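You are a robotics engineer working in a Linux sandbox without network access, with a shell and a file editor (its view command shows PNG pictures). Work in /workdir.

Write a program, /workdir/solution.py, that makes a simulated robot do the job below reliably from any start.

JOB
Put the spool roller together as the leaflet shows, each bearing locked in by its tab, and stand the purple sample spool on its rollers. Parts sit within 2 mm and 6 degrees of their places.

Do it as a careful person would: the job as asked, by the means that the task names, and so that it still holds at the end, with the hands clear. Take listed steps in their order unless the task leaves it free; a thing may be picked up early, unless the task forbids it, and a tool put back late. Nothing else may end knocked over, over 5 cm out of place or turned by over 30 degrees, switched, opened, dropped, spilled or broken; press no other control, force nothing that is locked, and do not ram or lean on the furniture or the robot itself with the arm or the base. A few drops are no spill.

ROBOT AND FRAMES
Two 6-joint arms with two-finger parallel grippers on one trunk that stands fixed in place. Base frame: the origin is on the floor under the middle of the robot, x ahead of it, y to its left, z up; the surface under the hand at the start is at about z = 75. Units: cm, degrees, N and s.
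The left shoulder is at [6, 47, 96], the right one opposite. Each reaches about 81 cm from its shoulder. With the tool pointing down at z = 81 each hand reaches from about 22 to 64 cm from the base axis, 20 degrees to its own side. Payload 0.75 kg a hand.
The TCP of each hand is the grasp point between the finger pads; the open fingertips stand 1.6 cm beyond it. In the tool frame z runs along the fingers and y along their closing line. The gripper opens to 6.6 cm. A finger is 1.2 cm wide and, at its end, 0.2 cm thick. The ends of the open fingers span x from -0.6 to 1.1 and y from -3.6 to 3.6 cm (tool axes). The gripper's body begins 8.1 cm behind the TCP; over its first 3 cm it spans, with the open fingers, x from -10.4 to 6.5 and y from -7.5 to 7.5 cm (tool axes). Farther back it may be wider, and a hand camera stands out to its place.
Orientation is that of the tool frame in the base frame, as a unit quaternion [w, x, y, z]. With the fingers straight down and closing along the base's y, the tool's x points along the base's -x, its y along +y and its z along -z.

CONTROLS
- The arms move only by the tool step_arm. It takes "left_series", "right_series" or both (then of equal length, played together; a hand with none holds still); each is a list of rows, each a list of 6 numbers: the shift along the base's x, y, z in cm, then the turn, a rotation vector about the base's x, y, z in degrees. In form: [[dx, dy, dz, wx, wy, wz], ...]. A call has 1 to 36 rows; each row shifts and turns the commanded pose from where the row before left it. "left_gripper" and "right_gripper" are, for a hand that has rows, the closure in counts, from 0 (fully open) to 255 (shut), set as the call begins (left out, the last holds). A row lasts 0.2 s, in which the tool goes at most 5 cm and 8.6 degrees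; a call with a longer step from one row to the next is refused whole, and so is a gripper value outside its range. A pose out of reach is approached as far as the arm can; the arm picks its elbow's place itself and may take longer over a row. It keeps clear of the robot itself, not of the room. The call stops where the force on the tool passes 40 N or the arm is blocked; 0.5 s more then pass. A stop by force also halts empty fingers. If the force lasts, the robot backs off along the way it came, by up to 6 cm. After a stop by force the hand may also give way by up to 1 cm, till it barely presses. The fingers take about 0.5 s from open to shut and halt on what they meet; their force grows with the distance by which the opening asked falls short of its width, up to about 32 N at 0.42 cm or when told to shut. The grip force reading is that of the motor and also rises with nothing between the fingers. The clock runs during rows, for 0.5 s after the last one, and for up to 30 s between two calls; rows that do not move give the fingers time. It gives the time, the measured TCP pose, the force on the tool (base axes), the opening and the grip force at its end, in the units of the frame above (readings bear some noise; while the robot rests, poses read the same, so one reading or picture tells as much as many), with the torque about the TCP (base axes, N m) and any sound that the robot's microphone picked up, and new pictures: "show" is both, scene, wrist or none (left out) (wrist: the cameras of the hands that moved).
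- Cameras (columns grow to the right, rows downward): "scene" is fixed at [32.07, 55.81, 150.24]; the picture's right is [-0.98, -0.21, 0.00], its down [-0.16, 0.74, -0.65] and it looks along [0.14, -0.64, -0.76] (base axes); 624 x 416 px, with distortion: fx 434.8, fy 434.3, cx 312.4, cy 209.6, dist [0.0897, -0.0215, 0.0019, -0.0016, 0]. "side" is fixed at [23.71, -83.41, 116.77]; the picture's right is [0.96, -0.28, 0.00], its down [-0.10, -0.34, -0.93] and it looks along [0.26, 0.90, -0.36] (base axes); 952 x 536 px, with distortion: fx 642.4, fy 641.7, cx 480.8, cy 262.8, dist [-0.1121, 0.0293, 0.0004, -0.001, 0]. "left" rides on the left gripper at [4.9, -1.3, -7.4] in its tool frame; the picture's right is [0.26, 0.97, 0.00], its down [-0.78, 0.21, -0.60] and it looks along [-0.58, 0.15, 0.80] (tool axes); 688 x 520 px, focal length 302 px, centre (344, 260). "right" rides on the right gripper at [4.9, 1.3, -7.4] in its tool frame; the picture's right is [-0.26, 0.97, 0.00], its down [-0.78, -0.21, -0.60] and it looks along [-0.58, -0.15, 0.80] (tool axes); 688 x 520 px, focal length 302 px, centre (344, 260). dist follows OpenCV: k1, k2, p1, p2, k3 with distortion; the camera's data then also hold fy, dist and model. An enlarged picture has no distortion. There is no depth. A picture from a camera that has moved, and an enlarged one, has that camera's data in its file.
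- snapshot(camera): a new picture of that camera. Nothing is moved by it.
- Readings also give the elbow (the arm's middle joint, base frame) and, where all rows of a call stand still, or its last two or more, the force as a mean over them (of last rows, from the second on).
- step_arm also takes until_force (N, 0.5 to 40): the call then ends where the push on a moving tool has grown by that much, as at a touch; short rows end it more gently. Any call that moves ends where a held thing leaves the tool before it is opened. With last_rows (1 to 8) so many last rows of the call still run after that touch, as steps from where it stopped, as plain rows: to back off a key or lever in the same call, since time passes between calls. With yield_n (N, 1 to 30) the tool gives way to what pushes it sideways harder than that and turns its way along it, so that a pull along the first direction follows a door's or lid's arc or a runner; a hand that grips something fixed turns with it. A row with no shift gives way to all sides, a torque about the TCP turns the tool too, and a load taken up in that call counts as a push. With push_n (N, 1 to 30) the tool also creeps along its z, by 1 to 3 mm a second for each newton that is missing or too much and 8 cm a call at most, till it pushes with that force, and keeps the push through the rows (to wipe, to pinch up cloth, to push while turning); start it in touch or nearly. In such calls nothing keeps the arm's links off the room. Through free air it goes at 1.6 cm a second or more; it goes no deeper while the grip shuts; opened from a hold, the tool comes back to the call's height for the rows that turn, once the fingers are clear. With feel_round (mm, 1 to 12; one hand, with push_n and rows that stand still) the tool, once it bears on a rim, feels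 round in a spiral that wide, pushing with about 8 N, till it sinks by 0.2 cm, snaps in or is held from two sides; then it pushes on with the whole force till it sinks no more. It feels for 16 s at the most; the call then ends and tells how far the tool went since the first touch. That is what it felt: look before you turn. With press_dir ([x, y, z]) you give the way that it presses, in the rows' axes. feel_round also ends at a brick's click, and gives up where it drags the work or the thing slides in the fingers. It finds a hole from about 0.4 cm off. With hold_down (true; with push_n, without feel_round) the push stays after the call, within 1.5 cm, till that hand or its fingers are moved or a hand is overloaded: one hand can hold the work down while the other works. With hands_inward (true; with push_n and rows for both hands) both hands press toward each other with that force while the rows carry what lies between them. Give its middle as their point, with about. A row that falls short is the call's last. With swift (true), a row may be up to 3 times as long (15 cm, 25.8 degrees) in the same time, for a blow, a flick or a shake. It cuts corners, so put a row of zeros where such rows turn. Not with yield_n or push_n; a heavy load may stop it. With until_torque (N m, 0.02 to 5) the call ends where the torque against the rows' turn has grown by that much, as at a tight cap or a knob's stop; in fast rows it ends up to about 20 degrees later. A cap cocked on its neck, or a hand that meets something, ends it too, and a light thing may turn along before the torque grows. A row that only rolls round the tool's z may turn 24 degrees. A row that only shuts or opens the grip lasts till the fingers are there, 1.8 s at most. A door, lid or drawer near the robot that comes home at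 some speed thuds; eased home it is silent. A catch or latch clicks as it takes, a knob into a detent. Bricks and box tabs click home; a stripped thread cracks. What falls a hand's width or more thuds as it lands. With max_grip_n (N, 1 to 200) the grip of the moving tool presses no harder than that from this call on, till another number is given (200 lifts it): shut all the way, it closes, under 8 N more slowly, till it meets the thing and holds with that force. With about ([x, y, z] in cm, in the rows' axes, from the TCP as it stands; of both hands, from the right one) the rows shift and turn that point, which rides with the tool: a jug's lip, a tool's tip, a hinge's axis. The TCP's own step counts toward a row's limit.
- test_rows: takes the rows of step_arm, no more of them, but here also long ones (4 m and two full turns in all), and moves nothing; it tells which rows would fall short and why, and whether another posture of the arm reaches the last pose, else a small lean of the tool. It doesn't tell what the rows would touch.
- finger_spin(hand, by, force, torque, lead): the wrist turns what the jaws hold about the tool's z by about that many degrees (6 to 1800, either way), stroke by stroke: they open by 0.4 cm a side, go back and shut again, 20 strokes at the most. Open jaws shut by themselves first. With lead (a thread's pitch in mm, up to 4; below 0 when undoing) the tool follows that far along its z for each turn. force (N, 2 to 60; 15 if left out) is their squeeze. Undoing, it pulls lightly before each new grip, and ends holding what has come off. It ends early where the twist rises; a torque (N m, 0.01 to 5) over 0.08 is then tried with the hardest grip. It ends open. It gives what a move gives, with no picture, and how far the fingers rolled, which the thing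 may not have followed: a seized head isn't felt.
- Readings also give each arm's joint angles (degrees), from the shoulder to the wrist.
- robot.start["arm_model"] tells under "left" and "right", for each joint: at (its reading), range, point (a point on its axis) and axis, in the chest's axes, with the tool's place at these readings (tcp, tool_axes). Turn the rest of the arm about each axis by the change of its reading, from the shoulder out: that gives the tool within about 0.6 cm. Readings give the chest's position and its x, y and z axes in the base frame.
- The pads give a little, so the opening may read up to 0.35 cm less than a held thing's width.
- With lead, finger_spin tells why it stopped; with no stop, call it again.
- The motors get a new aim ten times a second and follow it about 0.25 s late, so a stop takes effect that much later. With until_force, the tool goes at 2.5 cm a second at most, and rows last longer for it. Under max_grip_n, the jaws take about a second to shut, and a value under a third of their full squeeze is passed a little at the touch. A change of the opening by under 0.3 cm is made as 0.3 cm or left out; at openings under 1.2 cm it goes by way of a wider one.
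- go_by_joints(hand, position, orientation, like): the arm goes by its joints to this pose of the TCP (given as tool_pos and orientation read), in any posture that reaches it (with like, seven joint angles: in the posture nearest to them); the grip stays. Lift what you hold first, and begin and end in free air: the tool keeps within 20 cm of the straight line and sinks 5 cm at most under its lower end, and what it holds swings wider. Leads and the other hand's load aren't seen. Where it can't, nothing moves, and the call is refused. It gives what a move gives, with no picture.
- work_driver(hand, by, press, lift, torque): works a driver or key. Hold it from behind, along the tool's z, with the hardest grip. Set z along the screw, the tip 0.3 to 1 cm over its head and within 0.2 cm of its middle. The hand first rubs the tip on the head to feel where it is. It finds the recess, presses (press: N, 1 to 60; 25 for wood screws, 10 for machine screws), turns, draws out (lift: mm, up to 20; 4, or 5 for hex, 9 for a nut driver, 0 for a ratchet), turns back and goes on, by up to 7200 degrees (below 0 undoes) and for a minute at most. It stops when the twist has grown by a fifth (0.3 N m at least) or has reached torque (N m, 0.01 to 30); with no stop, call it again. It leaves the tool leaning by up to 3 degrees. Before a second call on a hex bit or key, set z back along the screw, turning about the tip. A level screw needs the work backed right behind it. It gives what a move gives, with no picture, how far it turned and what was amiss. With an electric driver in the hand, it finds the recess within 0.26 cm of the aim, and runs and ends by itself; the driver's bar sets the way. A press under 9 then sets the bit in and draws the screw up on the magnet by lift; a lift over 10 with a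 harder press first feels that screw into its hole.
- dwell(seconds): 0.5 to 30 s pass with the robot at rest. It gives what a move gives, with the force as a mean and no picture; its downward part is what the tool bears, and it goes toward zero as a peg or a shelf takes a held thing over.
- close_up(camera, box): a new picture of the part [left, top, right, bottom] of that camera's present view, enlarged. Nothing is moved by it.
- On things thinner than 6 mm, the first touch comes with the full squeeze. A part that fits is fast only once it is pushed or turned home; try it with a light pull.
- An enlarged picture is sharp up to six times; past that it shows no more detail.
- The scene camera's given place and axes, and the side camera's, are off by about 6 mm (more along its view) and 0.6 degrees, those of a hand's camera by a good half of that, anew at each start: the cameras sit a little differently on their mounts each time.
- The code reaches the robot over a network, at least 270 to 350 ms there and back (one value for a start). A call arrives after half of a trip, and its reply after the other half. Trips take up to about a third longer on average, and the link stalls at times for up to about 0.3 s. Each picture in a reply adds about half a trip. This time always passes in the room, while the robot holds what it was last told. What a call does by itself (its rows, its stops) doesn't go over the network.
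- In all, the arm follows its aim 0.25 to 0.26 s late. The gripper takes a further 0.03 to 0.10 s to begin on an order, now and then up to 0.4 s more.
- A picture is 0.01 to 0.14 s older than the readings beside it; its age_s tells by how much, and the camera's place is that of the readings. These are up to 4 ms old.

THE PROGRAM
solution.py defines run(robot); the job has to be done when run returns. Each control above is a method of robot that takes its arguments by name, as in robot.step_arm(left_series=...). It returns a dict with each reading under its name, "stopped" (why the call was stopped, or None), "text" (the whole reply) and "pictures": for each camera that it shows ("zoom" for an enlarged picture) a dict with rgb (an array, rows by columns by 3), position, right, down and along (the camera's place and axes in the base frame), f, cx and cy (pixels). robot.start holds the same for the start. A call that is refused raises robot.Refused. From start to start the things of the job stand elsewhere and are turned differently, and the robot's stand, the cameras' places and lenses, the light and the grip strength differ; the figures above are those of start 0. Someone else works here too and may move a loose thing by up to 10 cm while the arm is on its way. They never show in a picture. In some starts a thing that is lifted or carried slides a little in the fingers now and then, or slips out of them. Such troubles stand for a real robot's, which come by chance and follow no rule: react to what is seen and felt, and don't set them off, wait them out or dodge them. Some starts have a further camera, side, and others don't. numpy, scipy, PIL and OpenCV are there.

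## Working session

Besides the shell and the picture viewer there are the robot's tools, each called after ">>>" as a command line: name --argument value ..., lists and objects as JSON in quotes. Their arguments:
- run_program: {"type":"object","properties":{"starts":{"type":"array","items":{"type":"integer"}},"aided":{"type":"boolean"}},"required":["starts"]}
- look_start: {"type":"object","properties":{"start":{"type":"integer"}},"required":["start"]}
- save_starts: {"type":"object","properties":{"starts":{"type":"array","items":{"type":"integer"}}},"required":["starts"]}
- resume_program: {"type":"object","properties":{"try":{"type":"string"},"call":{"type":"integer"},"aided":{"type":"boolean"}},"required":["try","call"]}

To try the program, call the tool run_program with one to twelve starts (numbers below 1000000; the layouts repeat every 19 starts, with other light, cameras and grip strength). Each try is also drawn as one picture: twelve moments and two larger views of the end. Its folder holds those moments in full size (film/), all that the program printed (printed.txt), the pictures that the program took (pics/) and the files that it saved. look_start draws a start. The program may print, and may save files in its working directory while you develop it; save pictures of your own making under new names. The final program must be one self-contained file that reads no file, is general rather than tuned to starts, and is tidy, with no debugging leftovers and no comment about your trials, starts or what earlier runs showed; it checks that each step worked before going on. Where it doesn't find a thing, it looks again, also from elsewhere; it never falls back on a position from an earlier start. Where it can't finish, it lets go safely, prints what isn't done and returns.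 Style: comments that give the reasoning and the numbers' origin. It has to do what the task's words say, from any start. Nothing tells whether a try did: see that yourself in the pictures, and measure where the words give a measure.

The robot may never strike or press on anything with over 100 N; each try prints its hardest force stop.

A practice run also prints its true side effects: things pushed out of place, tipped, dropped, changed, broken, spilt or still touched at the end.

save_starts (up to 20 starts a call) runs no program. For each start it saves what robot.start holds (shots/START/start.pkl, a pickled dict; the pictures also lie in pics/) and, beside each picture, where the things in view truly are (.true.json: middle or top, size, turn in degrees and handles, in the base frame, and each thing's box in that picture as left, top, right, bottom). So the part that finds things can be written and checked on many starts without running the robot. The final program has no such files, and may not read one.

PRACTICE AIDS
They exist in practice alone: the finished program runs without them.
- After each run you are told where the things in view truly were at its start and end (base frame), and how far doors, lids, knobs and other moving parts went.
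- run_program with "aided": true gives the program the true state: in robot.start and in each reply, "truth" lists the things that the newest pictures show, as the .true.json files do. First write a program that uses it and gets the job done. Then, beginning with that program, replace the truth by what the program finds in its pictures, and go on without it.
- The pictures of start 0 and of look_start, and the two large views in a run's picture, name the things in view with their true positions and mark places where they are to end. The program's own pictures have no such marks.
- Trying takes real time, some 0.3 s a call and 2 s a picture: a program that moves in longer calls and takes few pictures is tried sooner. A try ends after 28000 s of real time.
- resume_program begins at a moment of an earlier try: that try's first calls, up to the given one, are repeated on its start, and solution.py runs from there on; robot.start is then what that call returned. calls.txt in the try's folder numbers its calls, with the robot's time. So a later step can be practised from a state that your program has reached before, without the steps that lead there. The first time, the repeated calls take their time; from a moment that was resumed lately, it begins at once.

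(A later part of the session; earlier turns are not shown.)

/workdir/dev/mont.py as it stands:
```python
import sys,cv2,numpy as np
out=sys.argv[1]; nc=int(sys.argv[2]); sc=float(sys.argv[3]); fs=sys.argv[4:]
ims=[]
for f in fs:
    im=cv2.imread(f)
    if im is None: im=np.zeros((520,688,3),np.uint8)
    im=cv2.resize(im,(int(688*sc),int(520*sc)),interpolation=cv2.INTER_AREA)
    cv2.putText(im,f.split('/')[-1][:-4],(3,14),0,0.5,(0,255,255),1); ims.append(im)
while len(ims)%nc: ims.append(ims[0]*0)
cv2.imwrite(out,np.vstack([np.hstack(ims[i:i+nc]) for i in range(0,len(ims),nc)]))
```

```bash
cd /workdir/dev; cat src/70_cell*; cat src/30_arm*
```

```text
class Failed(Exception):
    """A step did not work."""


class Bench:
    """Both arms and what is known of the things on the bench: moving, looking and finding."""

    def __init__(self, robot):
        self.robot = robot
        self.arms = self.left, self.right = Arm(robot, 'left'), Arm(robot, 'right')
        self.things, self.trays, self.walls = [], [], [(STAND, np.eye(4))]

    def all(self, kind):
        return [thing for thing in self.things if thing.kind is kind]

    def other(self, arm):
        return self.right if arm is self.left else self.left

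    def bodies(self, *without):
        skip = [*without] + [arm.held for arm in self.arms]
        fixtures = [(shape, tray @ T) for tray, members in zip(self.trays, FIXTURES) for shape, T in members]
        return [(t.shape, t.T) for t in self.things if t not in skip] + fixtures + self.walls

    def floor(self, point, kind):
        """The height of what lies under such a part at a point: the base, a tray, or else the bench."""
        if kind is not BASE and any(np.abs(carry(inv(base.T), point)[:2]).max() < 6.5 for base in self.all(BASE)):
            return TABLE + BASE_TOP
        inside = [np.abs(carry(inv(tray), point)[:2] - (0, TRAY_Y)) < (10, 16.5) for tray in self.trays]
        return TRAY_FLOOR if not self.trays or np.all(inside, axis=1).any() else TABLE

    def front(self):
        """The trays' near edge; the bench ends 2 cm before it."""
        return min([tray[0, 3] for tray in self.trays] or [23]) - 10.2

    def travel(self, arm, goal, alone=True):
        """Go up, across by the joints and down to goal, no higher than clearance needs; an empty hand opens."""
        other = self.other(arm)
        if alone and norm(other.tool[:2, 3] - goal[:2, 3]) < 45:
            self.park(other)
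        start, others = arm.tool, self.bodies() + other.body(other.tool, other.gap)
        gap, ways = arm.gap if arm.held else OPEN, []
        for height in min(start[2, 3], goal[2, 3]) + np.array([0, 2, 4, 7, 10, 14, 19, 25]):
            high_start, high_goal = (shifted(T, UP * max(0, height - T[2, 3])) for T in (start, goal))
            a, b = arm.joints_for(high_start), arm.joints_for(high_goal)
            n = math.ceil(max(np.abs(b - a).max() / 8, norm(high_goal[:3, 3] - high_start[:3, 3]) / 2, 1))
            path = arm.line(high_start) if high_start[2, 3] > start[2, 3] else []
            path += [a + (b - a) * (i + 1) / n for i in range(n)]
            path += arm.line(goal, high_goal) if high_goal[2, 3] > goal[2, 3] else []
            short = 0.0
            for T in map(arm.tool_at, path):
                # The arm trails its aim by a good centimetre at speed; near the ends it is slow.
                wanted = min(1.5, 0.3 * norm(T[:3, 3] - start[:3, 3]), 0.3 * norm(T[:3, 3] - goal[:3, 3]))
                short += wanted - clearance(arm.body(T, gap), others, wanted) if wanted > 0.1 else 0
            ways.append((short, path))
            if short < 0.01:
                break
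        arm.follow(min(ways, key=lambda way: way[0])[1], 3.0 if arm.held else 4.0, rest=3, gap=None if arm.held else OPEN)

    def park(self, arm):
        goal = pose(DOWN, (27, 36 * arm.side, 103))
        if norm(arm.tool[:3, 3] - goal[:3, 3]) > 3:
            self.travel(arm, goal, alone=False)

    def view(self, arm, target, way, distance):
        """Bring the camera to about that way from target, which then shows just past the fingertips.

        Gives False if the arm can't.
        """
        eye = arm.mount[:3, 3]
        line = unit(np.array([PAD_X, 0, 6.0]) - eye)
        poses = []
        for yaw, pitch, roll in itertools.product(range(-180, 180, 20), range(-30, 51, 10), (-25, 0, 25)):
            R = rot((0, 0, yaw)) @ rot((0, -pitch, 0)) @ rot((roll, 0, 0)) @ DOWN
            T = pose(R, target - R @ (eye + line * distance))
            off = angle(-R @ line, way)
            if off < 35 and T[2, 3] > TABLE + 10:
                poses.append((off + 0.1 * abs(roll) + 0.04 * np.abs(arm.joints_for(T) - arm.q).max(), T))
        others = self.bodies()
        for _, T in sorted(poses, key=lambda p: p[0]):
            if arm.room(T) > 2 and clearance(arm.body(T, OPEN), others, 3) >= 3:
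                self.travel(arm, T)
                return True
        return False

    def blockers(self, arm, picture, *without):
        """What may hide a thing from this arm's camera."""
        other = self.other(arm)
        return picture.fingers + self.bodies(*without) + other.body(other.tool, other.gap)

    def rested(self, kind, picture, fit, others):
        """A pose seen, made exact by the floor that the part rests on, unless it leans on something."""
        T, info, share = fit
        middle = carry(T, kind.shape.centre)
        resting = kind.settled(T, self.floor(middle, kind))
        fused, misfit = fuse(resting, spread([2, 2, 0.07, 1, 1, 20]), T, info)
        if misfit < 4:
            return fused
        low = carry(resting, kind.shape.centre)
        resting = shifted(resting, picture.on_level(picture.project(middle), low[2]) - low)
        fitted, _, fitting = picture.fit(kind.shape, resting, spread([0.3, 0.3, 0.003, 0.1, 0.1, 5]), others, 6, kind)
        as_good = fitting > share - 0.08 and picture.shows(kind, fitted, fitting, others, 0.35) and not kind.overlaps(fitted, others)
        return fitted if as_good or middle[2] < low[2] - 0.5 else T

    def look(self, arm, thing, reach, picture=None):
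        """Find a loose thing again within reach of where it was, from where the arm is."""
        kind = thing.kind
        picture = picture or arm.picture(thing.centre, kind.shape.radius + 0.3 + reach)
        others = self.blockers(arm, picture, thing)
        guesses = [about(thing.centre, (0, 0, yaw)) @ T for yaw in (0, -10, 10)
                   for T in (thing.T, kind.settled(thing.T, self.floor(thing.centre, kind)))]
        T, _, share = fit = picture.match(kind, guesses, reach, others)
        if not picture.shows(kind, T, share, others, 0.35):
            return False
        thing.T = self.rested(kind, picture, fit, others)
        return True

    def look_round(self, arm, thing):
        """Find a thing again, and its tray and neighbours, which the fingers have to pass."""
        picture = arm.picture(thing.centre, thing.shape.radius + 4)
        for i, members in enumerate(FIXTURES):
            if norm(carry(self.trays[i], (0, TRAY_Y, 0)) - thing.centre) < 15:
                holders = joined(TAB, [member for member in members if member[0] is not TRAY])
                others = picture.fingers + [(t.shape, t.T) for t in self.things]
                T, info, share = picture.match(holders, self.trays[i:i + 1], 0.8, others, 1)
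                if share > 0.6:
                    self.trays[i] = level(fuse(self.trays[i], spread([0.4, 0.4, 0.05, 0.3, 0.3, 1]), T, info)[0], TRAY_FLOOR)
        for near in self.things:
            if near is not thing and near.seat is None and norm(near.centre - thing.centre) < thing.shape.radius + near.shape.radius + 2:
                self.look(arm, near, 0.8, picture)
        return self.look(arm, thing, 1.2)

    def vantage(self, arm, T, shape, U, enough, *without):
        """T, or a pose beside it, from which the camera sees enough of a shape at U past fingers and load."""
        other, gap, seen = self.other(arm), arm.gap if arm.held else OPEN, []
        others = self.bodies() + other.body(other.tool, other.gap)
        for by in [(0, 0, 0)] + [(*p, r / 3) for r in (3, 6, 9) for p in polygon(0, r, 8)]:
            V = shifted(T, by)
            if not seen or (arm.room(V) > 0 and clearance(arm.body(V, gap), others, 0.7) >= 0.7):
                hiding = arm.fingers(V, gap) + arm.load(V) + self.bodies(*without)
                seen.append((View(V @ arm.mount).in_view(shape, U, hiding), V))
                if seen[-1][0] > enough:
                    break
        return max(seen, key=lambda s: s[0])[1]

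    def recognise(self, arm, kind, poses, reach):
        """Take an enlarged picture of a likely place, and note the part if it is there."""
        picture = arm.picture(carry(poses[0], kind.shape.centre), kind.shape.radius + reach)
        others = self.blockers(arm, picture)
        T, _, share = fit = picture.match(kind, poses, reach, others)
        if kind is BASE and share > 0.6:
            # Only the square hole tells the base's two ends apart.
            T, _, share = fit = picture.best_fit(kind, [T @ pose((0, 0, a)) for a in (0, 90, 180, 270)], [LOOSE], others)
        if not picture.shows(kind, T, share, others, 0.55 if kind is BEARING else 0.65):
            return None
        # The floor of the room can pass for a seal or a frame, but its colour does not end at the outline.
        spill = picture.spill(kind, T, others)
        if (kind is BEARING and spill > 0.28) or (kind is FRAME and spill > 0.2 and share < 0.85):
            return None
        T = self.rested(kind, picture, fit, others) if self.trays else T
        # A part that lines up with a known one of its kind is that one, seen again.
        beyond = 2 * carry(T, kind.inside) - picture.camera[:3, 3]
        if (picture.hidden(beyond, [(t.shape, t.T) for t in self.all(kind)]).mean() > 0.35
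                or kind.overlaps(T, [(t.shape, t.T) for t in self.things])):
            return None
        self.things.append(Thing(kind, T))
        return self.things[-1]

    def scan(self, arm, target, kinds, radius=13):
        """Look for the missing parts of these kinds in a picture round target."""
        picture = arm.picture(target, radius)
        hands = self.blockers(arm, picture, *self.things)
        # The trays are found by the frames, which stand upright in their holders till they are taken.
        rests = None if self.trays else 1
        for kind in self.missing(kinds):
            for pixel in picture.candidates(kind):
                floor = self.floor(picture.on_level(pixel, TABLE + BASE_TOP + kind.height / 2), kind)
                middle = picture.on_level(pixel, floor + kind.height / 2)
                # The floor of the room, in front of the bench, is reddish too.
                if (not self.missing([kind]) or middle[0] < self.front() - 2 or norm((middle - target)[:2]) > radius
                        or picture.hidden(middle[None], [(t.shape, t.T) for t in self.things] + hands)[0]):
                    continue
                others = self.blockers(arm, picture)
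                T, _, share = picture.match(kind, kind.poses((*middle[:2], floor), 12, rests), 0.6 * kind.shape.radius + 0.4, others)
                if (share > 0.55 and picture.in_view(kind.shape, T, others) > 0.3
                        and picture.coloured(kind, T, others) > (0.1 if kind.painted else 0.45)):
                    poses = kind.poses((*carry(T, kind.shape.centre)[:2], floor), 12, rests)
                    self.recognise(arm, kind, [T] + poses, 0.3 * kind.shape.radius + 0.5)

    def missing(self, kinds=PARTS):
        return [kind for kind in kinds if len(self.all(kind)) < PARTS[kind]]

    def hunt(self, kinds, targets, radius=13, distance=30, rounds=4):
        """Look at these places, from a new side in each round, till no part of these kinds is missing."""
        for turn, target in itertools.product(range(rounds), targets):
            if not self.missing(kinds):
                break
            for arm in sorted(self.arms, key=lambda arm: (bool(arm.held), norm(target - arm.shoulder))):
                if self.view(arm, target, arm.sight(target, (-45, 135, 10, 80)[turn], 25), distance):
                    self.scan(arm, target, kinds, radius)
                    break
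        return not self.missing(kinds)

    def find_again(self, thing):
        """Hunt for a thing that is not where it was: there first, then in wider and wider rings."""
        self.things.remove(thing)
        middle, known = np.r_[thing.centre[:2], TABLE + 1], list(self.things)
        for radius, count in ((0, 1), (9, 4), (20, 8)):
            targets = [np.maximum(middle + np.r_[p, 0], (self.front() + 4, -99, 0)) for p in polygon(0, radius, count)]
            if self.hunt([thing.kind], targets, rounds=2):
                found = min((t for t in self.things if t not in known), key=lambda t: norm(t.centre - middle))
                thing.T = found.T
                self.things[self.things.index(found)] = thing
                return
        raise Failed(f'a {thing.kind.name} is not to be found')

    def calibrate(self):
        """Find the two frames, and from many views of them what each arm's readings are off by."""
        targets = [np.array([x, y, TABLE + 3.0]) for x, y in ((42, 14), (42, -18), (50, 0), (34, 0), (42, 28), (42, -32))]
        if not self.hunt([FRAME], targets, radius=22, distance=40):
            raise Failed('the two side frames are not to be found')
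        frames = sorted(self.all(FRAME), key=lambda frame: -frame.centre[1])
        calibration, marks = Calibration(self.arms), {}
        # Eight views with the hand turned and tilted in all ways fix an arm's errors; a view of
        # the other arm's frame then puts both arms into the same world.
        own = ((0, 30, 24), (50, 20, 19), (100, 40, 26), (75, 5, 22), (30, 50, 24), (-20, 10, 30), (-70, 25, 22), (-120, 10, 20))
        for arm, frame, views in ((self.left, frames[0], own), (self.right, frames[1], own),
                                  (self.right, frames[0], ((0, 35, 36), (-30, 40, 40))),
                                  (self.left, frames[1], ((0, 35, 36), (-30, 40, 40)))):
            good = 0
            for turn, tilt, distance in views * 2:
                if good == len(views):
                    break
                if not self.view(arm, frame.centre, arm.sight(frame.centre, -turn, tilt), distance):
                    continue
                reach = 3.5 if good < 2 else 1.2
                picture = arm.picture(frame.centre, 5.3 + reach)
                others = picture.fingers + [(FRAME_HOLDER, frame.T)] * (good >= 2)
                turned = [about(frame.centre, (0, 0, yaw)) @ frame.T for yaw in (-10, -5, 0, 5, 10)]
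                T, _, share = picture.match(FRAME, turned, reach, picture.fingers, 3)
                T, info, share = picture.fit(FRAME.shape, T, spread([1, 1, 1, 4, 4, 4]),
                                             picture.fingers + [(FRAME_HOLDER, T)], 5)
                if share < SURE:
                    before = frame.centre
                    self.find_again(frame)
                    if norm(frame.centre - before) > (4 if good < 2 else 1):
                        marks.pop(frame, None)
                    continue
                if frame not in marks:
                    marks[frame] = calibration.add_mark(FRAME.settled(T, TRAY_FLOOR))
                calibration.add_view(arm, marks[frame], picture.camera, T, info, spread([0.015] * 3 + [0.08] * 3))
                calibration.solve()
                for thing, mark in marks.items():
                    thing.T = calibration.marks[mark][0]
                good += 1
                if views is own and good in (6, 8):
                    self.view_fingers(arm, calibration, 3.0 if good == 6 else OPEN)
            if good < len(views) // 2:
                raise Failed(f'the {arm.name} camera has too few good views of a frame')
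        self.trays = [level(frame.T, TRAY_FLOOR) for frame in frames]
        self.walls.append((CLUTTER, pose(at=(max(tray[0, 3] for tray in self.trays), 0, 0))))

    def view_fingers(self, arm, calibration, gap):
        """The fingertips in the picture tell where the camera sits on the hand."""
        if gap < OPEN:
            arm.grip(gap)
        picture = arm.picture(carry(arm.tool, (0.3, 0, 0.6)), max(2.4, 0.375 * gap + 1))
        T, info, share = picture.fit(fingertips_shape(arm.gap), arm.tool, spread([0.15] * 3 + [0.4] * 3), reach=12)
        if share > 0.8:
            calibration.add_view(arm, None, picture.camera, T, info, spread([0.01, 0.01, 0.03, 0.4, 0.4, 0.4]))
            calibration.solve()

    def survey(self):
        """Find all parts that are missing: on the trays, and the base between them."""
        between = (self.trays[0][:3, 3] + self.trays[1][:3, 3]) / 2
        for tray in self.trays[::-1]:
            self.hunt(PARTS, [carry(tray, (0, y, 1)) for y in (21, 9)], rounds=1)
        self.hunt([BASE], [between + (x, y, 1) for x, y in ((6, 0), (14, 0), (6, 7), (6, -7))], 18, 34)
        targets = [carry(tray, (0, y, 1)) for tray in self.trays[::-1] for y in (10, 22)]
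        if not self.hunt(PARTS, targets):
            self.hunt(PARTS, [t + (x, 0, 0) for t in [between] + targets for x in (-9, 9)], rounds=2)
        if self.missing():
            raise Failed('not to be found: ' + ', '.join(kind.name for kind in self.missing()))


UPPER_ARM, FOREARM, HAND = 30.594, 30.0, 20.0
ELBOW_BEND = 11.31
DOWN = np.diag([-1.0, 1.0, -1.0])
OPEN, PAD_X = 6.6, 0.35
PAD = np.array([PAD_X, 0, 1.2])
VIEW, FOCAL = np.array([688, 520]), 302.3
STIFFNESS = np.array([43, 265, 227, 78, 37, 10.4]) * 100 * RAD
DEAD_BAND = np.array([0.2, 0.72, 0.43, 0.1, 0.1, 0.3])
WEIGHT = np.array([[0, 0, 0, 0], [1.0, 0.46, 0.09, 0], [0, 0.62, 0, 0], [0, 0, 0.63, 0], [0, 0, 0.52, 0], [0, 0, 0, -0.23]])


class Stopped(Exception):
    """A move ended early."""


def play(orders, gap=None):
    """Send joint aims, a row each, to one arm or to both: orders is {arm: aims}."""
    rows = {arm: arm.rows(aims) for arm, aims in orders.items()}
    grips = {} if gap is None else {arm.name + '_gripper': round(255 * (1 - min(gap, OPEN) / OPEN)) for arm in orders}
    first = next(iter(orders))
    for i in range(0, len(rows[first]), 36):
        reply = first.robot.step_arm(**{arm.name + '_series': rows[arm][i:i + 36] for arm in orders}, **grips)
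        for arm, aims in orders.items():
            arm.read(reply)
            arm.aim = aims[:i + 36][-1]
        if reply['stopped']:
            for arm in orders:
                arm.take_aim()
            raise Stopped(reply['stopped'])
        # Friction alone shows as up to 15 N, and no step here needs more than 10 N besides.
        if max(norm(arm.force) for arm in orders) > 28:
            raise Stopped('the hand presses on something')


class Arm:
    """One arm, moved in true poses: its readings are corrected by what its camera has seen."""

    def __init__(self, robot, name):
        self.robot, self.name = robot, name
        self.side = 1 if name == 'left' else -1
        self.shoulder = np.array([6.0, 47.0 * self.side, 96.0])
        self.signs = np.array([-self.side, 1, 1, -self.side, 1, -self.side])
        self.read(robot.start)
        self.aim, self.way = self.q.copy(), np.zeros(6)
        self.sag, self.empty_sag = np.zeros(6), np.zeros(6)
        self.held, self.hold, self.grasp = None, None, None
        self.drawn_mount = inv(self.read_pose) @ camera_pose(robot.start['pictures'][name])
        self.set_errors(np.zeros(18))

    def set_errors(self, errors):
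        """Offsets of the six joints, of the arm's foot (a nudge) and of the camera on its mount."""
        self.errors = errors
        self.foot = nudge(pose(at=self.shoulder), errors[6:12]) @ pose(at=-self.shoulder)
        self.mount = nudge(self.drawn_mount, errors[12:])

    def links(self, q):
        """The tool's pose by the drawing, with each joint's axis and a point on it."""
        a = q * self.signs
        turned = rot((0, 0, a[0]))
        forearm = turned @ rot((0, a[1] + a[2], 0))
        rolled = forearm @ rot((0, 0, a[3]))
        R = rolled @ rot((0, a[4], 0)) @ rot((0, 0, a[5]))
        elbow = self.shoulder + UPPER_ARM * (turned @ rot((0, a[1] + ELBOW_BEND, 0)))[:, 2]
        wrist = elbow + FOREARM * forearm[:, 2]
        axes = np.array([UP, turned[:, 1], turned[:, 1], forearm[:, 2], rolled[:, 1], R[:, 2]])
        points = np.array([self.shoulder, self.shoulder, elbow, wrist, wrist, wrist])
        return pose(R, wrist + HAND * R[:, 2]), axes * self.signs[:, None], points

    def solve(self, T, least_bend=0.0):
        """The joint angles (elbow up) of a pose by the drawing; the arm stretches out if too far."""
        x, y, z = T[:3, 3] - HAND * T[:3, 2] - self.shoulder
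        cos = (x * x + y * y + z * z - UPPER_ARM ** 2 - FOREARM ** 2) / (2 * UPPER_ARM * FOREARM)
        bend = max(least_bend * RAD, math.acos(min(1.0, max(-1.0, cos))))
        heading = math.atan2(y, x)
        rise = math.atan2(math.hypot(x, y), z) - math.atan2(
            FOREARM * math.sin(bend), UPPER_ARM + FOREARM * math.cos(bend))
        M = (rot((0, 0, heading / RAD)) @ rot((0, (rise + bend) / RAD, 0))).T @ T[:3, :3]
        q = np.array([heading, rise, bend, math.atan2(M[1, 2], M[0, 2]),
                      math.acos(min(1.0, max(-1.0, M[2, 2]))), math.atan2(M[2, 1], -M[2, 0])])
        return q / RAD * self.signs + [0, -ELBOW_BEND, ELBOW_BEND, 0, 0, 0]

    def tool_at(self, q):
        return self.foot @ self.links(q + self.errors[:6])[0]

    def joints_for(self, T):
        return self.solve(inv(self.foot) @ T, 15) - self.errors[:6]

    def room(self, T):
        """By how many degrees the joints keep inside their working ranges at this pose."""
        q = self.joints_for(T)
        stretch = norm(T[:3, 3] - HAND * T[:3, 2] - carry(self.foot, self.shoulder))
        return min(np.min(q - [-60, -60, 0, -110, 18, -168]), np.min([130, 67, 160, 110, 121, 168] - q),
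                   6 * (59.8 - stretch))

    @property
    def tool(self):
        return self.tool_at(self.q)

    def read(self, reply):
        w, *v = reply[self.name + '_orientation']
        turn = unit(np.array(v)) * 2 * math.atan2(norm(v), w) / RAD
        self.read_pose = pose(turn, reply[self.name + '_tool_pos'])
        self.q = self.solve(self.read_pose)
        self.gap = reply[self.name + '_finger_gap']
        self.force = np.array(reply[self.name + '_contact_force'])
        self.reply = reply

    def rows(self, aims):
        poses = [self.links(q)[0] for q in [self.aim, *aims]]
        return [apart(b, a).tolist() for a, b in zip(poses, poses[1:])]

    def take_aim(self):
        """Give the arm its own pose as its aim, so that the aim is known again."""
        self.aim, self.way = self.q.copy(), np.zeros(6)
        with contextlib.suppress(self.robot.Refused):
            self.read(self.robot.go_by_joints(hand=self.name, position=list(self.reply[self.name + '_tool_pos']),
                                              orientation=list(self.reply[self.name + '_orientation'])))

    def droop(self, q):
        """How far the aims must lead the joints to carry the arm's weight."""
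        T, axes, points = self.links(q)
        levers = np.array([unit(points[2] - points[1]), unit(points[3] - points[2]), T[:3, 2], T[:3, 0]])
        return self.sag + (axes * (WEIGHT @ np.cross(levers, UP))).sum(1)

    def take_up_slack(self, way, aim):
        """The aim, moved across each joint's dead band to the side that the joint is to go."""
        before, self.way = self.way, np.clip(way, -1, 1)
        return aim + DEAD_BAND * (self.way - before)

    def pressing(self, T, force, rows=3):
        """Aims that lead to T and beyond it by as much as makes the soft joints push with that force."""
        q = self.joints_for(T)
        _, axes, points = self.links(q)
        bend = np.cross(axes, carry(T, PAD) - points) @ force / STIFFNESS
        start = self.take_up_slack((q - self.q) / 0.1 + bend / DEAD_BAND, self.aim)
        goal = q + self.droop(q) + bend + DEAD_BAND * self.way
        return [start + (goal - start) * i / rows for i in range(rows + 1)]

    def press(self, force):
        play({self: self.pressing(self.tool, force)})

    def follow(self, path, speed=2.5, rest=2, learn=0.25, gap=None):
        """Move through joint angles in free air, at most speed cm a row, and learn the sag."""
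        aims, before, last = [], self.q, self.aim
        for q in path:
            ready = self.take_up_slack((q - before) / 0.1, last)
            if not aims and speed <= 1.5:
                # Else the joints would set off one by one, and the hand stray by up to 4 mm.
                aims, last = [ready], ready
            goal = q + self.droop(q) + DEAD_BAND * self.way
            step = apart(self.links(goal)[0], self.links(last)[0])
            n = math.ceil(max(norm(step[:3]) / speed, np.abs(goal - last).max() / (2.4 * speed),
                              norm(step[3:]) / 6.5, 1e-6))
            aims += [last + (goal - last) * (i + 1) / n for i in range(n)]
            start, before, last = before, q, goal
        play({self: aims + [last] * rest}, gap)
        slack = self.aim - self.q - self.droop(self.q)
        if learn and np.abs(slack).max() > 4:
            self.take_aim()
            raise Stopped(f'the {self.name} arm is held back')
        moved = np.abs(self.q - start) > 0.12
        expected = np.where(moved, DEAD_BAND * np.sign(self.q - start), np.clip(slack, -DEAD_BAND, DEAD_BAND))
        self.sag += (slack - expected) * learn

    def line(self, T, start=None):
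        """Joint angles along the straight way to T."""
        start = self.tool if start is None else start
        step = apart(T, start)
        n = math.ceil(max(norm(step[:3]) / 2.0, norm(step[3:]) / 5, 1e-6))
        return [self.joints_for(nudge(start, step * (i + 1) / n)) for i in range(n)]

    def move(self, T, **options):
        self.follow(self.line(T), **options)

    def glide(self, *poses, speed=0.25):
        """Move slowly through these poses, on a way where the tool may touch something."""
        path = [q for a, b in zip((self.tool, *poses), poses) for q in self.line(b, a)]
        self.follow(path, speed, rest=1, learn=0)

    def settle(self, T, point=PAD):
        """Correct until a point of the tool is where it would be at T; the joints scatter by 1 mm."""
        for _ in range(3):
            if norm((carry(self.tool, point) - carry(T, point)) * [1, 1, 0.6]) < 0.1:
                break
            self.follow([self.joints_for(T)], rest=1)

    def grip(self, gap):
        play({self: [self.aim] * 4}, gap)

    def take_up(self, thing, grasp, hold):
        """Note that the hand has a thing, at the pose hold in the tool's axes."""
        self.held, self.grasp, self.hold, self.empty_sag = thing, grasp, hold, self.sag.copy()

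    def put_off(self):
        """Note that the hand bears its thing no more."""
        self.held.T, self.held, self.sag = self.tool @ self.hold, None, self.empty_sag

    def fingers(self, T=None, gap=None):
        """The fingers as (shape, pose), with the tool at T."""
        T, gap = self.tool if T is None else T, self.gap if gap is None else gap
        return [(shape, T @ pose(at=(0, side * gap / 2, 0))) for side, shape in FINGERS.items()]

    def bulk(self, T):
        """The gripper's body and the forearm as (shape, pose), with the tool at T."""
        _, axes, points = self.links(self.joints_for(T) + self.errors[:6])
        along = unit(points[3] - points[2])
        forearm = self.foot @ pose(np.array([np.cross(axes[2], along), axes[2], along]).T, points[2])
        return [(PALM, T), (FOREARM_BODY, forearm)]

    def load(self, T):
        return [(self.held.shape, T @ self.hold)] if self.held else []

    def body(self, T, gap):
        return self.fingers(T, gap) + self.bulk(T) + self.load(T)

    def sight(self, point, turn, tilt):
        """A way from point to the camera: tilt off the vertical, and turned inward from the way to the shoulder."""
        x, y, _ = self.shoulder - point
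        return rot((0, 0, math.atan2(y, x) / RAD + self.side * turn)) @ rot((0, tilt, 0)) @ UP

    def picture(self, point=None, radius=None):
        """A picture of the whole view, or an enlarged one of that radius round a point."""
        if point is None:
            reply = self.robot.snapshot(camera=self.name)
        else:
            x, y, z = carry(inv(self.tool @ self.mount), point)
            z = max(z, 1.0)
            half = VIEW / 2 * np.clip(radius * FOCAL / z / (VIEW[1] / 2), 1 / 6, 1)
            middle = np.clip(VIEW / 2 + np.array([x, y]) * FOCAL / z, half, VIEW - half)
            reply = self.robot.close_up(camera=self.name, box=[round(v) for v in (*(middle - half), *(middle + half))])
        raw, = reply['pictures'].values()
        # The arm creeps a little between calls; the camera's given place tells how far.
        self.q = self.solve(camera_pose(raw) @ inv(self.drawn_mount))
        return Picture(raw, self.tool @ self.mount, self.fingers() + self.load(self.tool))
```

```bash
cd /workdir/dev; cat src/40_vision* src/50_kinds*
```

```text
LOOSE = spread([0.5, 0.5, 0.4, 6, 6, 6])
RESTING = spread([0.5, 0.5, 0.1, 0.1, 0.1, 6])
ORANGE, GREEN, BLUE, PURPLE = (4, 32), (100, 155), (205, 247), (247, 305)


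def camera_pose(raw):
    return pose(rotvec(np.array([raw['right'], raw['down'], raw['along']], float).T), raw['position'])


class View:
    """What a hand camera sees from a pose; f and centre are those of the picture, in pixels."""

    def __init__(self, camera, f=FOCAL, centre=VIEW / 2):
        self.camera, self.f, self.centre = camera, f, centre

    def project(self, points):
        p = carry(inv(self.camera), points)
        return p[..., :2] / np.maximum(p[..., 2:], 0.1) * self.f + self.centre

    def rays(self, pixels):
        flat = (np.asarray(pixels) - self.centre) / self.f
        return np.concatenate([flat, np.ones(flat.shape[:-1] + (1,))], -1) @ self.camera[:3, :3].T

    def on_level(self, pixels, z):
        rays = self.rays(pixels)
        return self.camera[:3, 3] + rays * (z - self.camera[2, 3]) / np.minimum(rays[..., 2:], -1e-3)

    def scale(self, point):
        """Pixels a centimetre at that place."""
        return self.f / max(1.0, (point - self.camera[:3, 3]) @ self.camera[:3, 2])

    def hidden(self, points, others):
        hidden = np.zeros(len(points), bool)
        for shape, T in others:
            back = inv(T)
            hidden |= shape.hides(carry(back, self.camera[:3, 3]), carry(back, points))
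        return hidden

    def outline(self, shape, T, others=(), most=2000):
        """The edge points in view, their pixels and the edges' normals in the picture."""
        points, tangents, outward = (a[::1 + len(a) // most] for a in shape.edges(carry(inv(T), self.camera[:3, 3])))
        outside, ahead, points = (carry(T, p) for p in (points + 0.03 * outward, points + 1e-3 * tangents, points))
        pixels = self.project(points)
        along = self.project(ahead) - pixels
        # An edge that points at the camera has no direction to speak of.
        seen = np.linalg.norm(along, axis=1) > 0.25e-3 * self.scale(carry(T, shape.centre))
        seen &= (pixels > 3).all(1) & (pixels < VIEW - 4).all(1)
        seen[seen] = ~self.hidden(outside[seen], [(shape, T), *others])
        return points[seen], pixels[seen], unit(along[seen])[:, ::-1] * [-1, 1]

    def in_view(self, shape, T, others):
        """The share of the shape's outline that is in the picture and not hidden by others."""
        points, _, outward = shape.edges(carry(inv(T), self.camera[:3, 3]))
        points = carry(T, (points + 0.03 * outward)[::3])
        points = points[~self.hidden(points, [(shape, T)])]
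        pixels = self.project(points)
        share = np.mean((pixels > 3).all(1) & (pixels < VIEW - 4).all(1) & ~self.hidden(points, others))
        if shape.face is None:
            return share
        # Seen edge on, a bearing is a mirror between two lines; its face shows well from 25 degrees on.
        return share * min(1.0, abs(T[:3, :3] @ shape.face @ unit(T[:3, 3] - self.camera[:3, 3])) / 0.42)


class Picture(View):
    """A hand camera's picture, with the camera's true pose and the fingers in front of it."""

    def __init__(self, raw, camera, fingers):
        super().__init__(camera, raw['f'], np.array([raw['cx'], raw['cy']]))
        self.rgb, self.fingers = raw['rgb'], fingers
        # The root evens out the contrast of edges on dark and on bright things.
        self.image = np.sqrt(self.rgb.astype(np.float32) + 4)

    def steps(self, pixels, normals, reach, kind):
        """Places and strengths of the colour steps along each normal, within reach pixels."""
        offsets = np.arange(-reach, reach + 1.0)
        lines = pixels[:, None] + offsets[:, None] * normals[:, None] - 0.5
        along = (normals[:, ::-1] * [1, -1])[:, None]
        profile = sum(cv2.remap(self.image, (lines + k * along).astype(np.float32), None, cv2.INTER_LINEAR,
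                                borderMode=cv2.BORDER_REPLICATE) for k in (-1.7, 0, 1.7)) / 3
        slope = np.linalg.norm(gaussian_filter1d(profile, 1.0, axis=1, order=1, mode='nearest'), axis=2)
        left, middle, right = slope[:, :-2], slope[:, 1:-1], slope[:, 2:]
        exact = 0.5 * (left - right) / np.minimum(left - 2 * middle + right, -1e-6)
        peak = (middle > left) & (middle >= right) & (middle > 0.07)
        strengths = np.minimum(middle, 0.8) * peak
        if kind and kind.colour in (GREEN, BLUE):
            # Where a small part's colour ends, it is the part's edge and not one behind it.
            inside = cv2.remap(self.colour(kind), lines.astype(np.float32), None, cv2.INTER_LINEAR)
            inside = np.pad(inside, ((0, 0), (2, 2)), 'edge')
            strengths *= 1 + 1.5 * np.abs(inside[:, 6:] - inside[:, :-6])
        return offsets[1:-1] + np.clip(exact, -0.5, 0.5), strengths

    def fit(self, shape, T, cov, others=(), reach=10.0, kind=None):
        """Lay the shape's edges on the picture's, with T and cov as what is known beforehand.

        Gives the pose, what the picture tells of it (an information matrix) and the share of
        the edge points that lie on an edge.
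        """
        known, prior = T, np.linalg.inv(cov)
        info, share = np.zeros((6, 6)), 0.0
        for width in np.geomspace(reach, 1.2, 2 + round(2.5 * math.log(reach))):
            points, pixels, normals = self.outline(shape, T, others)
            if len(points) < 12:
                return T, np.zeros((6, 6)), 0.0
            p = carry(inv(self.camera), points)
            pull = np.c_[normals, -(normals * p[:, :2]).sum(1) / p[:, 2]] * self.f / p[:, 2:]
            pull = pull @ self.camera[:3, :3].T
            J = np.c_[pull, np.cross(points - T[:3, 3], pull) * RAD]
            places, strengths = self.steps(pixels, normals, int(2.5 * width) + 3, kind)
            off, step, rows = apart(T, known), np.zeros(6), np.arange(len(J))
            for _ in range(5):
                weights = strengths * np.exp(-0.5 * ((places - (J @ step)[:, None]) / width) ** 2)
                best = weights.argmax(1)
                weight, place = weights[rows, best] / width ** 2, places[rows, best]
                info = J.T @ (J * weight[:, None])
                step = np.linalg.solve(info + prior, J.T @ (weight * place) - prior @ off)
            T = nudge(T, step)
            share = np.mean((np.abs(place - J @ step) < 1.5) & (strengths[rows, best] > 0.1))
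        return T, info, share

    @functools.lru_cache(8)
    def maps(self, kind, shrink):
        """How well the picture shows an edge in each of eight directions, and the kind's colour."""
        small = cv2.resize(self.image, None, fx=shrink, fy=shrink, interpolation=cv2.INTER_AREA)
        dx, dy = (cv2.Sobel(small, cv2.CV_32F, a, 1 - a) / 8 for a in (1, 0))
        maps = []
        for turn in np.arange(8) * np.pi / 8:
            across = np.linalg.norm(dx * math.cos(turn) + dy * math.sin(turn), axis=2)
            along = np.linalg.norm(dx * math.sin(turn) - dy * math.cos(turn), axis=2)
            edge = np.clip((across - 1.2 * along) / 0.35, 0, 1)
            maps.append(cv2.blur(cv2.dilate(edge, np.ones((3, 3))), (3, 3)) - 0.5 * cv2.blur(edge, (15, 15)))
        maps.append(cv2.resize(self.colour(kind), small.shape[1::-1], interpolation=cv2.INTER_AREA))
        return np.array(maps, np.float32)

    @functools.lru_cache(8)
    def colour(self, kind):
        """Where the picture has the colour of this kind of part, from 0 to 1."""
        smooth = cv2.blur(self.rgb, (3, 3))
        hue, saturation, value = cv2.split(cv2.cvtColor(smooth, cv2.COLOR_RGB2HSV_FULL).astype(np.float32))
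        if kind.colour == 'black':
            return np.float32(value < 0.55 * np.percentile(value, 85))
        if kind.colour == 'white':
            # The bench and the trays are yellowish, whatever the camera's colour cast.
            blue, bright = (smooth[..., 2] + 12.0) / (smooth[..., 1] + 12.0), value > 0.5 * np.percentile(value, 85)
            return np.float32(np.clip((blue - np.median(blue[bright])) / 0.05, 0, 1) * bright * (saturation < 90))
        if kind.colour == 'red':
            # A seal is so dark in the shade that only a lead of red over equal green and blue is left.
            red, green, blue = cv2.split(smooth.astype(np.float32))
            return np.clip((red - green - 1.5 * np.abs(green - blue) - 1) / (0.35 * red + 4), 0, 1)
        low, high = kind.colour
        hued = ((hue * 360 / 256 - low) % 360 < high - low) & (value > 20)
        if kind.colour == ORANGE:
            # The floor of the room is orange too, but paler.
            return np.float32(hued * np.clip((saturation - 150) / 40, 0, 1))
        # Glare pales a face, so a bright one needs less saturation.
        return np.float32(hued & (saturation > 110 - 0.25 * value))

    def spots(self, kind, T, others=()):
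        """The pixels at which a part at T must show its colour."""
        points = carry(T, kind.spots)
        pixels = self.project(points[~self.hidden(points, [*others] + [(kind.shape, T)] * kind.painted)])
        return pixels[((pixels > 0) & (pixels < VIEW - 1)).all(1)]

    def coloured(self, kind, T, others=(), unseen=0.0):
        x, y = self.spots(kind, T, others).astype(int).T
        return self.colour(kind)[y, x].mean() if len(x) > 2 else unseen

    def spill(self, kind, T, others):
        """How much of a band 1.5 mm outside the part's silhouette has its colour too."""
        _, pixels, normals = self.outline(kind.shape, T, others, 300)
        width = max(3.0, 0.15 * self.scale(carry(T, kind.shape.centre)))
        band = np.vstack([pixels + width * normals, pixels - width * normals])
        band = band[((band > 0) & (band < VIEW - 1)).all(1)]
        alike = [(kind.shape, T), *self.fingers] + [body for body in others if body[0] is kind.shape]
        x, y = band[~self.hidden(self.camera[:3, 3] + 99 * self.rays(band), alike)].astype(int).T
        return self.colour(kind)[y, x].sum() / (len(x) + 1)

    def merit(self, kind, fit, others):
        """How good a fit is: edges alone can't tell a face of a part from the whole of it."""
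        T, _, share = fit
        return share + 0.3 * self.coloured(kind, T, others) - 0.5 * self.spill(kind, T, others)

    def search(self, kind, poses, reach, others=()):
        """These poses with scores, each shifted by up to reach cm to where edges and colour agree."""
        shape = kind.shape
        scale = self.scale(carry(poses[0], shape.centre))
        shrink = min(1.0, 1.25 ** round(math.log(kind.detail / scale, 1.25)))
        maps = self.maps(kind, shrink)
        r = math.ceil(reach * scale * shrink)
        limit = np.array(maps.shape[:0:-1]) - 1
        windows = np.lib.stride_tricks.sliding_window_view(np.pad(maps, ((0, 0), (r, r), (r, r))),
                                                           (2 * r + 1, 2 * r + 1), axis=(1, 2))
        found = []
        for T in poses:
            _, pixels, normals = self.outline(shape, T, others, 250)
            spots = self.spots(kind, T, others)
            if len(pixels) < 25:
                continue
            ways = np.round(np.arctan2(normals[:, 1], normals[:, 0]) / (np.pi / 8)).astype(int) % 8
            (x, y), (u, v) = (np.clip(p * shrink, 0, limit).astype(int).T for p in (pixels, spots))
            score = windows[ways, y, x].sum(0) / (len(x) + 8) + 0.5 * windows[8, v, u].sum(0) / (len(u) + 1)
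            shift = (np.array(np.unravel_index(score.argmax(), score.shape)[::-1]) - r) / shrink
            middle = carry(T, shape.centre)
            found.append((score.max(), shifted(T, self.on_level(self.project(middle) + shift, middle[2]) - middle)))
        return sorted(found, key=lambda f: -f[0])

    def candidates(self, kind):
        """The pixels at which such a part is likely: where its colour gathers."""
        height = TRAY_FLOOR + kind.height / 2
        scale = self.scale(self.on_level(self.centre, height))
        amount = cv2.GaussianBlur(self.colour(kind), (0, 0), min(25.0, 0.25 * kind.shape.radius * scale))
        pixels = []
        for _ in range(120):
            y, x = np.unravel_index(amount.argmax(), amount.shape)
            if amount[y, x] < kind.least_colour:
                break
            pixels.append(np.array([x, y]))
            size = kind.shape.radius * self.scale(self.on_level(pixels[-1], height))
            cv2.circle(amount, (int(x), int(y)), max(3, int(0.9 * size)), 0, -1)
        return pixels

    def best_fit(self, kind, starts, covs, others):
        """The best fit from several poses, under each of covs: the firmest first, and that has the benefit of the doubt.

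        The size of a thing tells its distance only to about 1 %.
        """
        shape, fits = kind.shape, []
        for T, (rank, cov) in itertools.product(starts, enumerate(covs)):
            fit = self.fit(shape, T, cov, others, np.clip(0.3 * self.scale(carry(T, shape.centre)), 4, 14), kind)
            fits.append((self.merit(kind, fit, others) - 0.05 * rank, fit))
        T, info, share = max(fits, key=lambda f: f[0])[1]
        sight = np.r_[carry(T, shape.centre) - self.camera[:3, 3], 0, 0, 0]
        return T, blurred(info, spread([0.01] * 3 + [0.1] * 3) + np.outer(sight, sight) * 0.01 ** 2), share

    def match(self, kind, poses, reach, others, tries=4):
        """Search round these poses and fit the best few."""
        found = [T for _, T in self.search(kind, poses, reach, self.fingers)[:tries]]
        return self.best_fit(kind, found + poses[:1], (RESTING, LOOSE), others)

    def shows(self, kind, T, share, others, view):
        """Whether a fit is to be believed: by its edges, its colour and how much of the part is in view."""
        return (share >= SURE and self.in_view(kind.shape, T, others) >= view
                and self.coloured(kind, T, others) >= (0.25 if kind.painted else 0.45)
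                and (kind.colour not in (GREEN, BLUE) or self.spill(kind, T, others) < 0.2))


class Kind:
    """A kind of part: its shape, its colour and the ways in which it can rest on a floor."""

    def __init__(self, name, shape, rests, colour, detail, spots=None, least_colour=0.3):
        self.name, self.shape, self.colour, self.detail = name, shape, colour, detail
        self.least_colour, self.height = least_colour, shape.high[2] - shape.low[2]
        # The colour shows at spots on the surface or, if the part is all of that colour, throughout.
        grid = np.random.default_rng(0).uniform(shape.low, shape.high, (1000, 3))
        self.inside = grid[shape.distance(grid) < -0.05][:60]
        self.painted = spots is not None
        self.spots = spots if self.painted else self.inside
        self.rests = []
        for turn, period in rests:
            points = carry(pose(turn), shape.skin)
            self.rests.append((pose(turn, -np.r_[(rot(turn) @ shape.centre)[:2], points[:, 2].min()]), period))

    def settled(self, T, floor):
        """The pose nearest to T in which the part rests on that floor."""
        up = T[:3, :3] @ min((rest[2, :3] for rest, _ in self.rests), key=lambda up: angle(up, T[2, :3]))
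        T = about(carry(T, self.shape.centre), unit(np.cross(up, UP)) * angle(up, UP)) @ T
        return shifted(T, UP * (floor - carry(T, self.shape.points)[:, 2].min()))

    def overlaps(self, T, bodies):
        """Whether the part at T would share much of its room with one of the bodies."""
        return any(np.mean(shape.distance(carry(inv(U) @ T, self.inside)) < 0) > 0.3 for shape, U in bodies)

    def poses(self, place, step=12, rests=None):
        return [pose((0, 0, yaw), place) @ rest for rest, period in self.rests[:rests] for yaw in np.arange(0, period, step)]


FRAME = Kind('frame', frame_shape(), [((0, 0, 0), 360), ((90, 0, 0), 360), ((-90, 0, 0), 360)], ORANGE, 7)
ROLLER = Kind('roller', roller_shape(), [((0, 0, 0), 180)], 'white', 9)
BEARING = Kind('bearing', bearing_shape(), [((0, 0, 0), 180), ((90, 0, 0), 1)], 'red', 18,
               np.vstack([lift('y', polygon(0, 0.76, 16), y) for y in (-0.36, 0.36)]), 0.04)
TAB = Kind('tab', tab_shape(), [((79.3, 0, 0), 360), ((0, 0, 0), 180), ((180, 0, 0), 180)], BLUE, 12)
GUIDE = Kind('guide', guide_shape(), [((0, 0, 0), 180), ((0, 90, 0), 360), ((84, 0, 0), 360)], GREEN, 12)
SPOOL = Kind('spool', spool_shape(), [((0, 0, 0), 180), ((90, 0, 0), 1)], PURPLE, 5,
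             np.vstack([lift('y', polygon(0, 5.75, 24), y) for y in (-1.4, 0, 1.4)]))
BASE = Kind('base', base_shape(), [((0, 0, 0), 360)], 'black', 6)
FRAME_HOLDER = holder_shape(5.25, 0.6, 0.3, 0.8)
TRAY, TRAY_Y = tray_shape(), 13.02
SURE = 0.7
PARTS = {FRAME: 2, SPOOL: 1, BASE: 1, TAB: 4, GUIDE: 1, ROLLER: 2, BEARING: 4}
# What is fixed on a tray: (shape, x, y), from the holder of its frame, with y toward the tray's middle.
ON_BOTH = [(FRAME_HOLDER, 0, 0), (TRAY, 0, TRAY_Y), (rails_shape(0.85, 1.25, 3.5, 0.25), 6.2, 9.02),
           *[(holder_shape(0.8, 0.37, 0.3, 0.35), x, 6.02) for x in (0, -5)],
           *[(holder_shape(1.53, 0.18, 0.3, 0.8), x, 10.82) for x in (0, -5.5)]]
FIXTURES = [[(shape, pose(at=(x * side, y, 0))) for shape, x, y in ON_BOTH + [own]]
            for side, own in ((1, (holder_shape(0.57, 0.68, 0.28, 0.67), 0, 21.02)),
                              (-1, (rails_shape(2.35, 2.85, 3.0, 0.5), 0, 21.82)))]


def grasp_pose(point, closing, ahead, depth):
    """The tool's pose with the middle of its pads on point and its tips depth beyond that."""
    R = np.array([np.cross(closing, ahead), closing, ahead]).T
    return pose(R, point - R @ (PAD_X, 0, 1.6 - depth))


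Grasp = collections.namedtuple('Grasp', 'pose width gap cost')


def fan(point, closing, width, depth, leans, cost=0.0, slacks=(0.9, 0.5), ahead=-UP, flipped=0.0):
    """Grasps on one pair of faces that lean about the closing line, the camera on either side."""
    return [Grasp(grasp_pose(np.array(point), m * closing, rot(closing * lean) @ ahead, depth), width, width + slack,
                  cost + 1.5 * i + flipped * (m < 0))
            for lean in leans for m in (1, -1) for i, slack in enumerate(slacks)]


GRASPS = {
    BASE: fan((0, 0, 1.0), Y, 6.06, 0.3, (0, -15, 15), 0, [0.54]) + fan((0, 0, 1.15), Y, 6.06, 0.25, (-30, 30, -42, 42), 0, [0.54]),
    FRAME: fan((0, 0, 4.4), Y, 1.13, 0.55, [0], 0, [1.2]) + fan((0, 0, 4.75), Y, 1.13, 0.45, (-12, 12), 0.5, [1.2])
    + [g for x in (-1.45, 1.45) for g in fan((x, 0.31, 4.5), Y, 1.76, 0.6, (-35, -20, 20, 35), 1.5, [1.2])]
    + [g for x in (-4.3, 4.3) for g in fan((x, 0, 4.7), X, 1.78, 0.35, (-45, 45), 6, [0.4])],
    ROLLER: fan((0, 0, 0), X, 1.8, 0.45, (0, 12, 24, 36)),
    BEARING: fan((0, 0.5, 0), X, 2.2, 0.35, (-25, -32), flipped=5) + fan((0, 0.4, 0), X, 2.2, 0.25, (-45, -55), 2)
    + fan((0, 0, 0.5), Y, 0.7, 0.3, [0], 1) + fan((0, 0.15, 0), X, 2.2, 0.3, (-90, -75), 3),
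    TAB: fan((0, 0, 3.1), X, 2.2, 0.35, (0, 15)) + fan((0, 0, 3.25), X, 2.2, 0.25, (30, 40, 50, 60))
    + fan((0, 0, 3.35), X, 2.2, 0.25, (75, 90, 105, 120)) + fan((0, 0, 3.0), Y, 1.2, 0.4, (0, 15, 30), 0.3)
    + [g for lean in (-35, -20, 0, 20, 35) for g in fan((0.3 * np.sign(lean), 0.17 + 0.5 * abs(math.sin(lean * RAD)), 3.0), UP, 1.2, 0, [lean], 2, [1.0], -Y)],
    GUIDE: fan((0, 0, 3.75), X, 1.0, 0.6, (0, 15, 30, 45)) + fan((0, 0, 3.6), Y, 2.0, 0.35, (0, 15, 30, 45), 1),
    SPOOL: fan((0, 0, 5.4), Y, 5.0, 0.9, (0, 15, 30, 42), 0, [1.6]),
}
FLIPS = [np.eye(4), pose((0, 0, 180))]
SPINS = [pose((0, spin, 0)) @ flip for spin in range(-180, 180, 12) for flip in FLIPS]
TURNS = {BASE: FLIPS[:1], FRAME: FLIPS[:1], ROLLER: SPINS, BEARING: SPINS, TAB: FLIPS, GUIDE: FLIPS, SPOOL: FLIPS}


class Thing:
    """A part at pose T. Once it is built in, seat is its pose on the base."""

    def __init__(self, kind, T):
        self.kind, self.shape, self.T, self.seat = kind, kind.shape, T, None
        self.tried = []

    @property
    def centre(self):
        return carry(self.T, self.shape.centre)


def joined(kind, members):
    """Several (shape, pose) as a kind of their own, to be sought by the colour of kind."""
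    group = copy.copy(kind)
    group.shape = Group(members)
    group.spots = np.vstack([np.zeros((0, 3))] + [carry(T, kind.spots) for shape, T in members if shape is kind.shape])
    return group
```

```bash
cd /workdir/runs; ls 025_start91 | grep -E '^p0(7[5-9]|8|9)|^p12' | tr '\n' ' '; . ../dev/fn.sh; cat ../dev/fn.sh; grep -n 'CP\|^cp\|checkpoint' 025_start91/printed.txt | head -40
```

```text
p075_asm.jpg p076_asm.jpg p077_sits.jpg p078_look_bearing.jpg p079_lastlook.jpg p080_hold.jpg p081_asm.jpg p082_asm.jpg p083_sits.jpg p084_asm.jpg p085_sits.jpg p086_asm.jpg p087_sits.jpg p088_asm.jpg p089_sits.jpg p090_look_bearing.jpg p091_rec_bearing_n.jpg p092_rec_bearing_n.jpg p093_rec_bearing_n.jpg p094_rec_bearing_n.jpg p095_rec_bearing_n.jpg p096_rec_bearing_n.jpg p097_rec_bearing_n.jpg p098_rec_bearing_n.jpg p099_rec_bearing_n.jpg p120_rec_bearing_n.jpg p121_rec_bearing_n.jpg p122_rec_bearing_n.jpg p123_look_bearing.jpg p124_lastlook.jpg p125_hold.jpg p126_asm.jpg p127_asm.jpg p128_sits.jpg p129_look_bearing.jpg sh_ () 
{ 
    awk -v a="== CP $2 " -v b="== CP $3 " 'index($0,b)==1{exit} index($0,a)==1{f=1} f' $1/log.txt | sed 's/  */ /g; s/\[ /[/g' | cut -c1-175
}
```

```bash
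cd /workdir/runs; python3 ../dev/mont.py /tmp/m.png 4 0.6 025_start91/p08[0-9]*.jpg 025_start91/p090*.jpg 025_start91/p127*.jpg; grep '== CP' 025_start91/log.txt | head -30
```

```text
== CP 0 get_ready t 0 cpu 1 pics 0
== CP 135 place_base t 329 cpu 79 pics 81
== CP 155 build_in frame t 370 cpu 81 pics 86
== CP 177 build_in frame t 415 cpu 90 pics 94
== CP 203 build_in frame t 478 cpu 97 pics 101
== CP 271 build_in roller t 605 cpu 104 pics 116
== CP 301 build_in roller t 675 cpu 109 pics 123
== CP 335 build_in bearing t 749 cpu 113 pics 130
== CP 469 build_in bearing t 1203 cpu 307 pics 202
== CP 499 build_in bearing t 1259 cpu 312 pics 209
== CP 527 push_home bearing t 1317 cpu 318 pics 216
== CP 582 push_home bearing t 1420 cpu 325 pics 224
== CP 630 push_home bearing t 1501 cpu 333 pics 232
== CP 677 push_home bearing t 1581 cpu 340 pics 240
== CP 726 push_home bearing t 1664 cpu 346 pics 248
== CP 776 push_home bearing t 1750 cpu 354 pics 256
== CP 828 push_home bearing t 1838 cpu 361 pics 264
== CP 878 push_home bearing t 1916 cpu 368 pics 272
```

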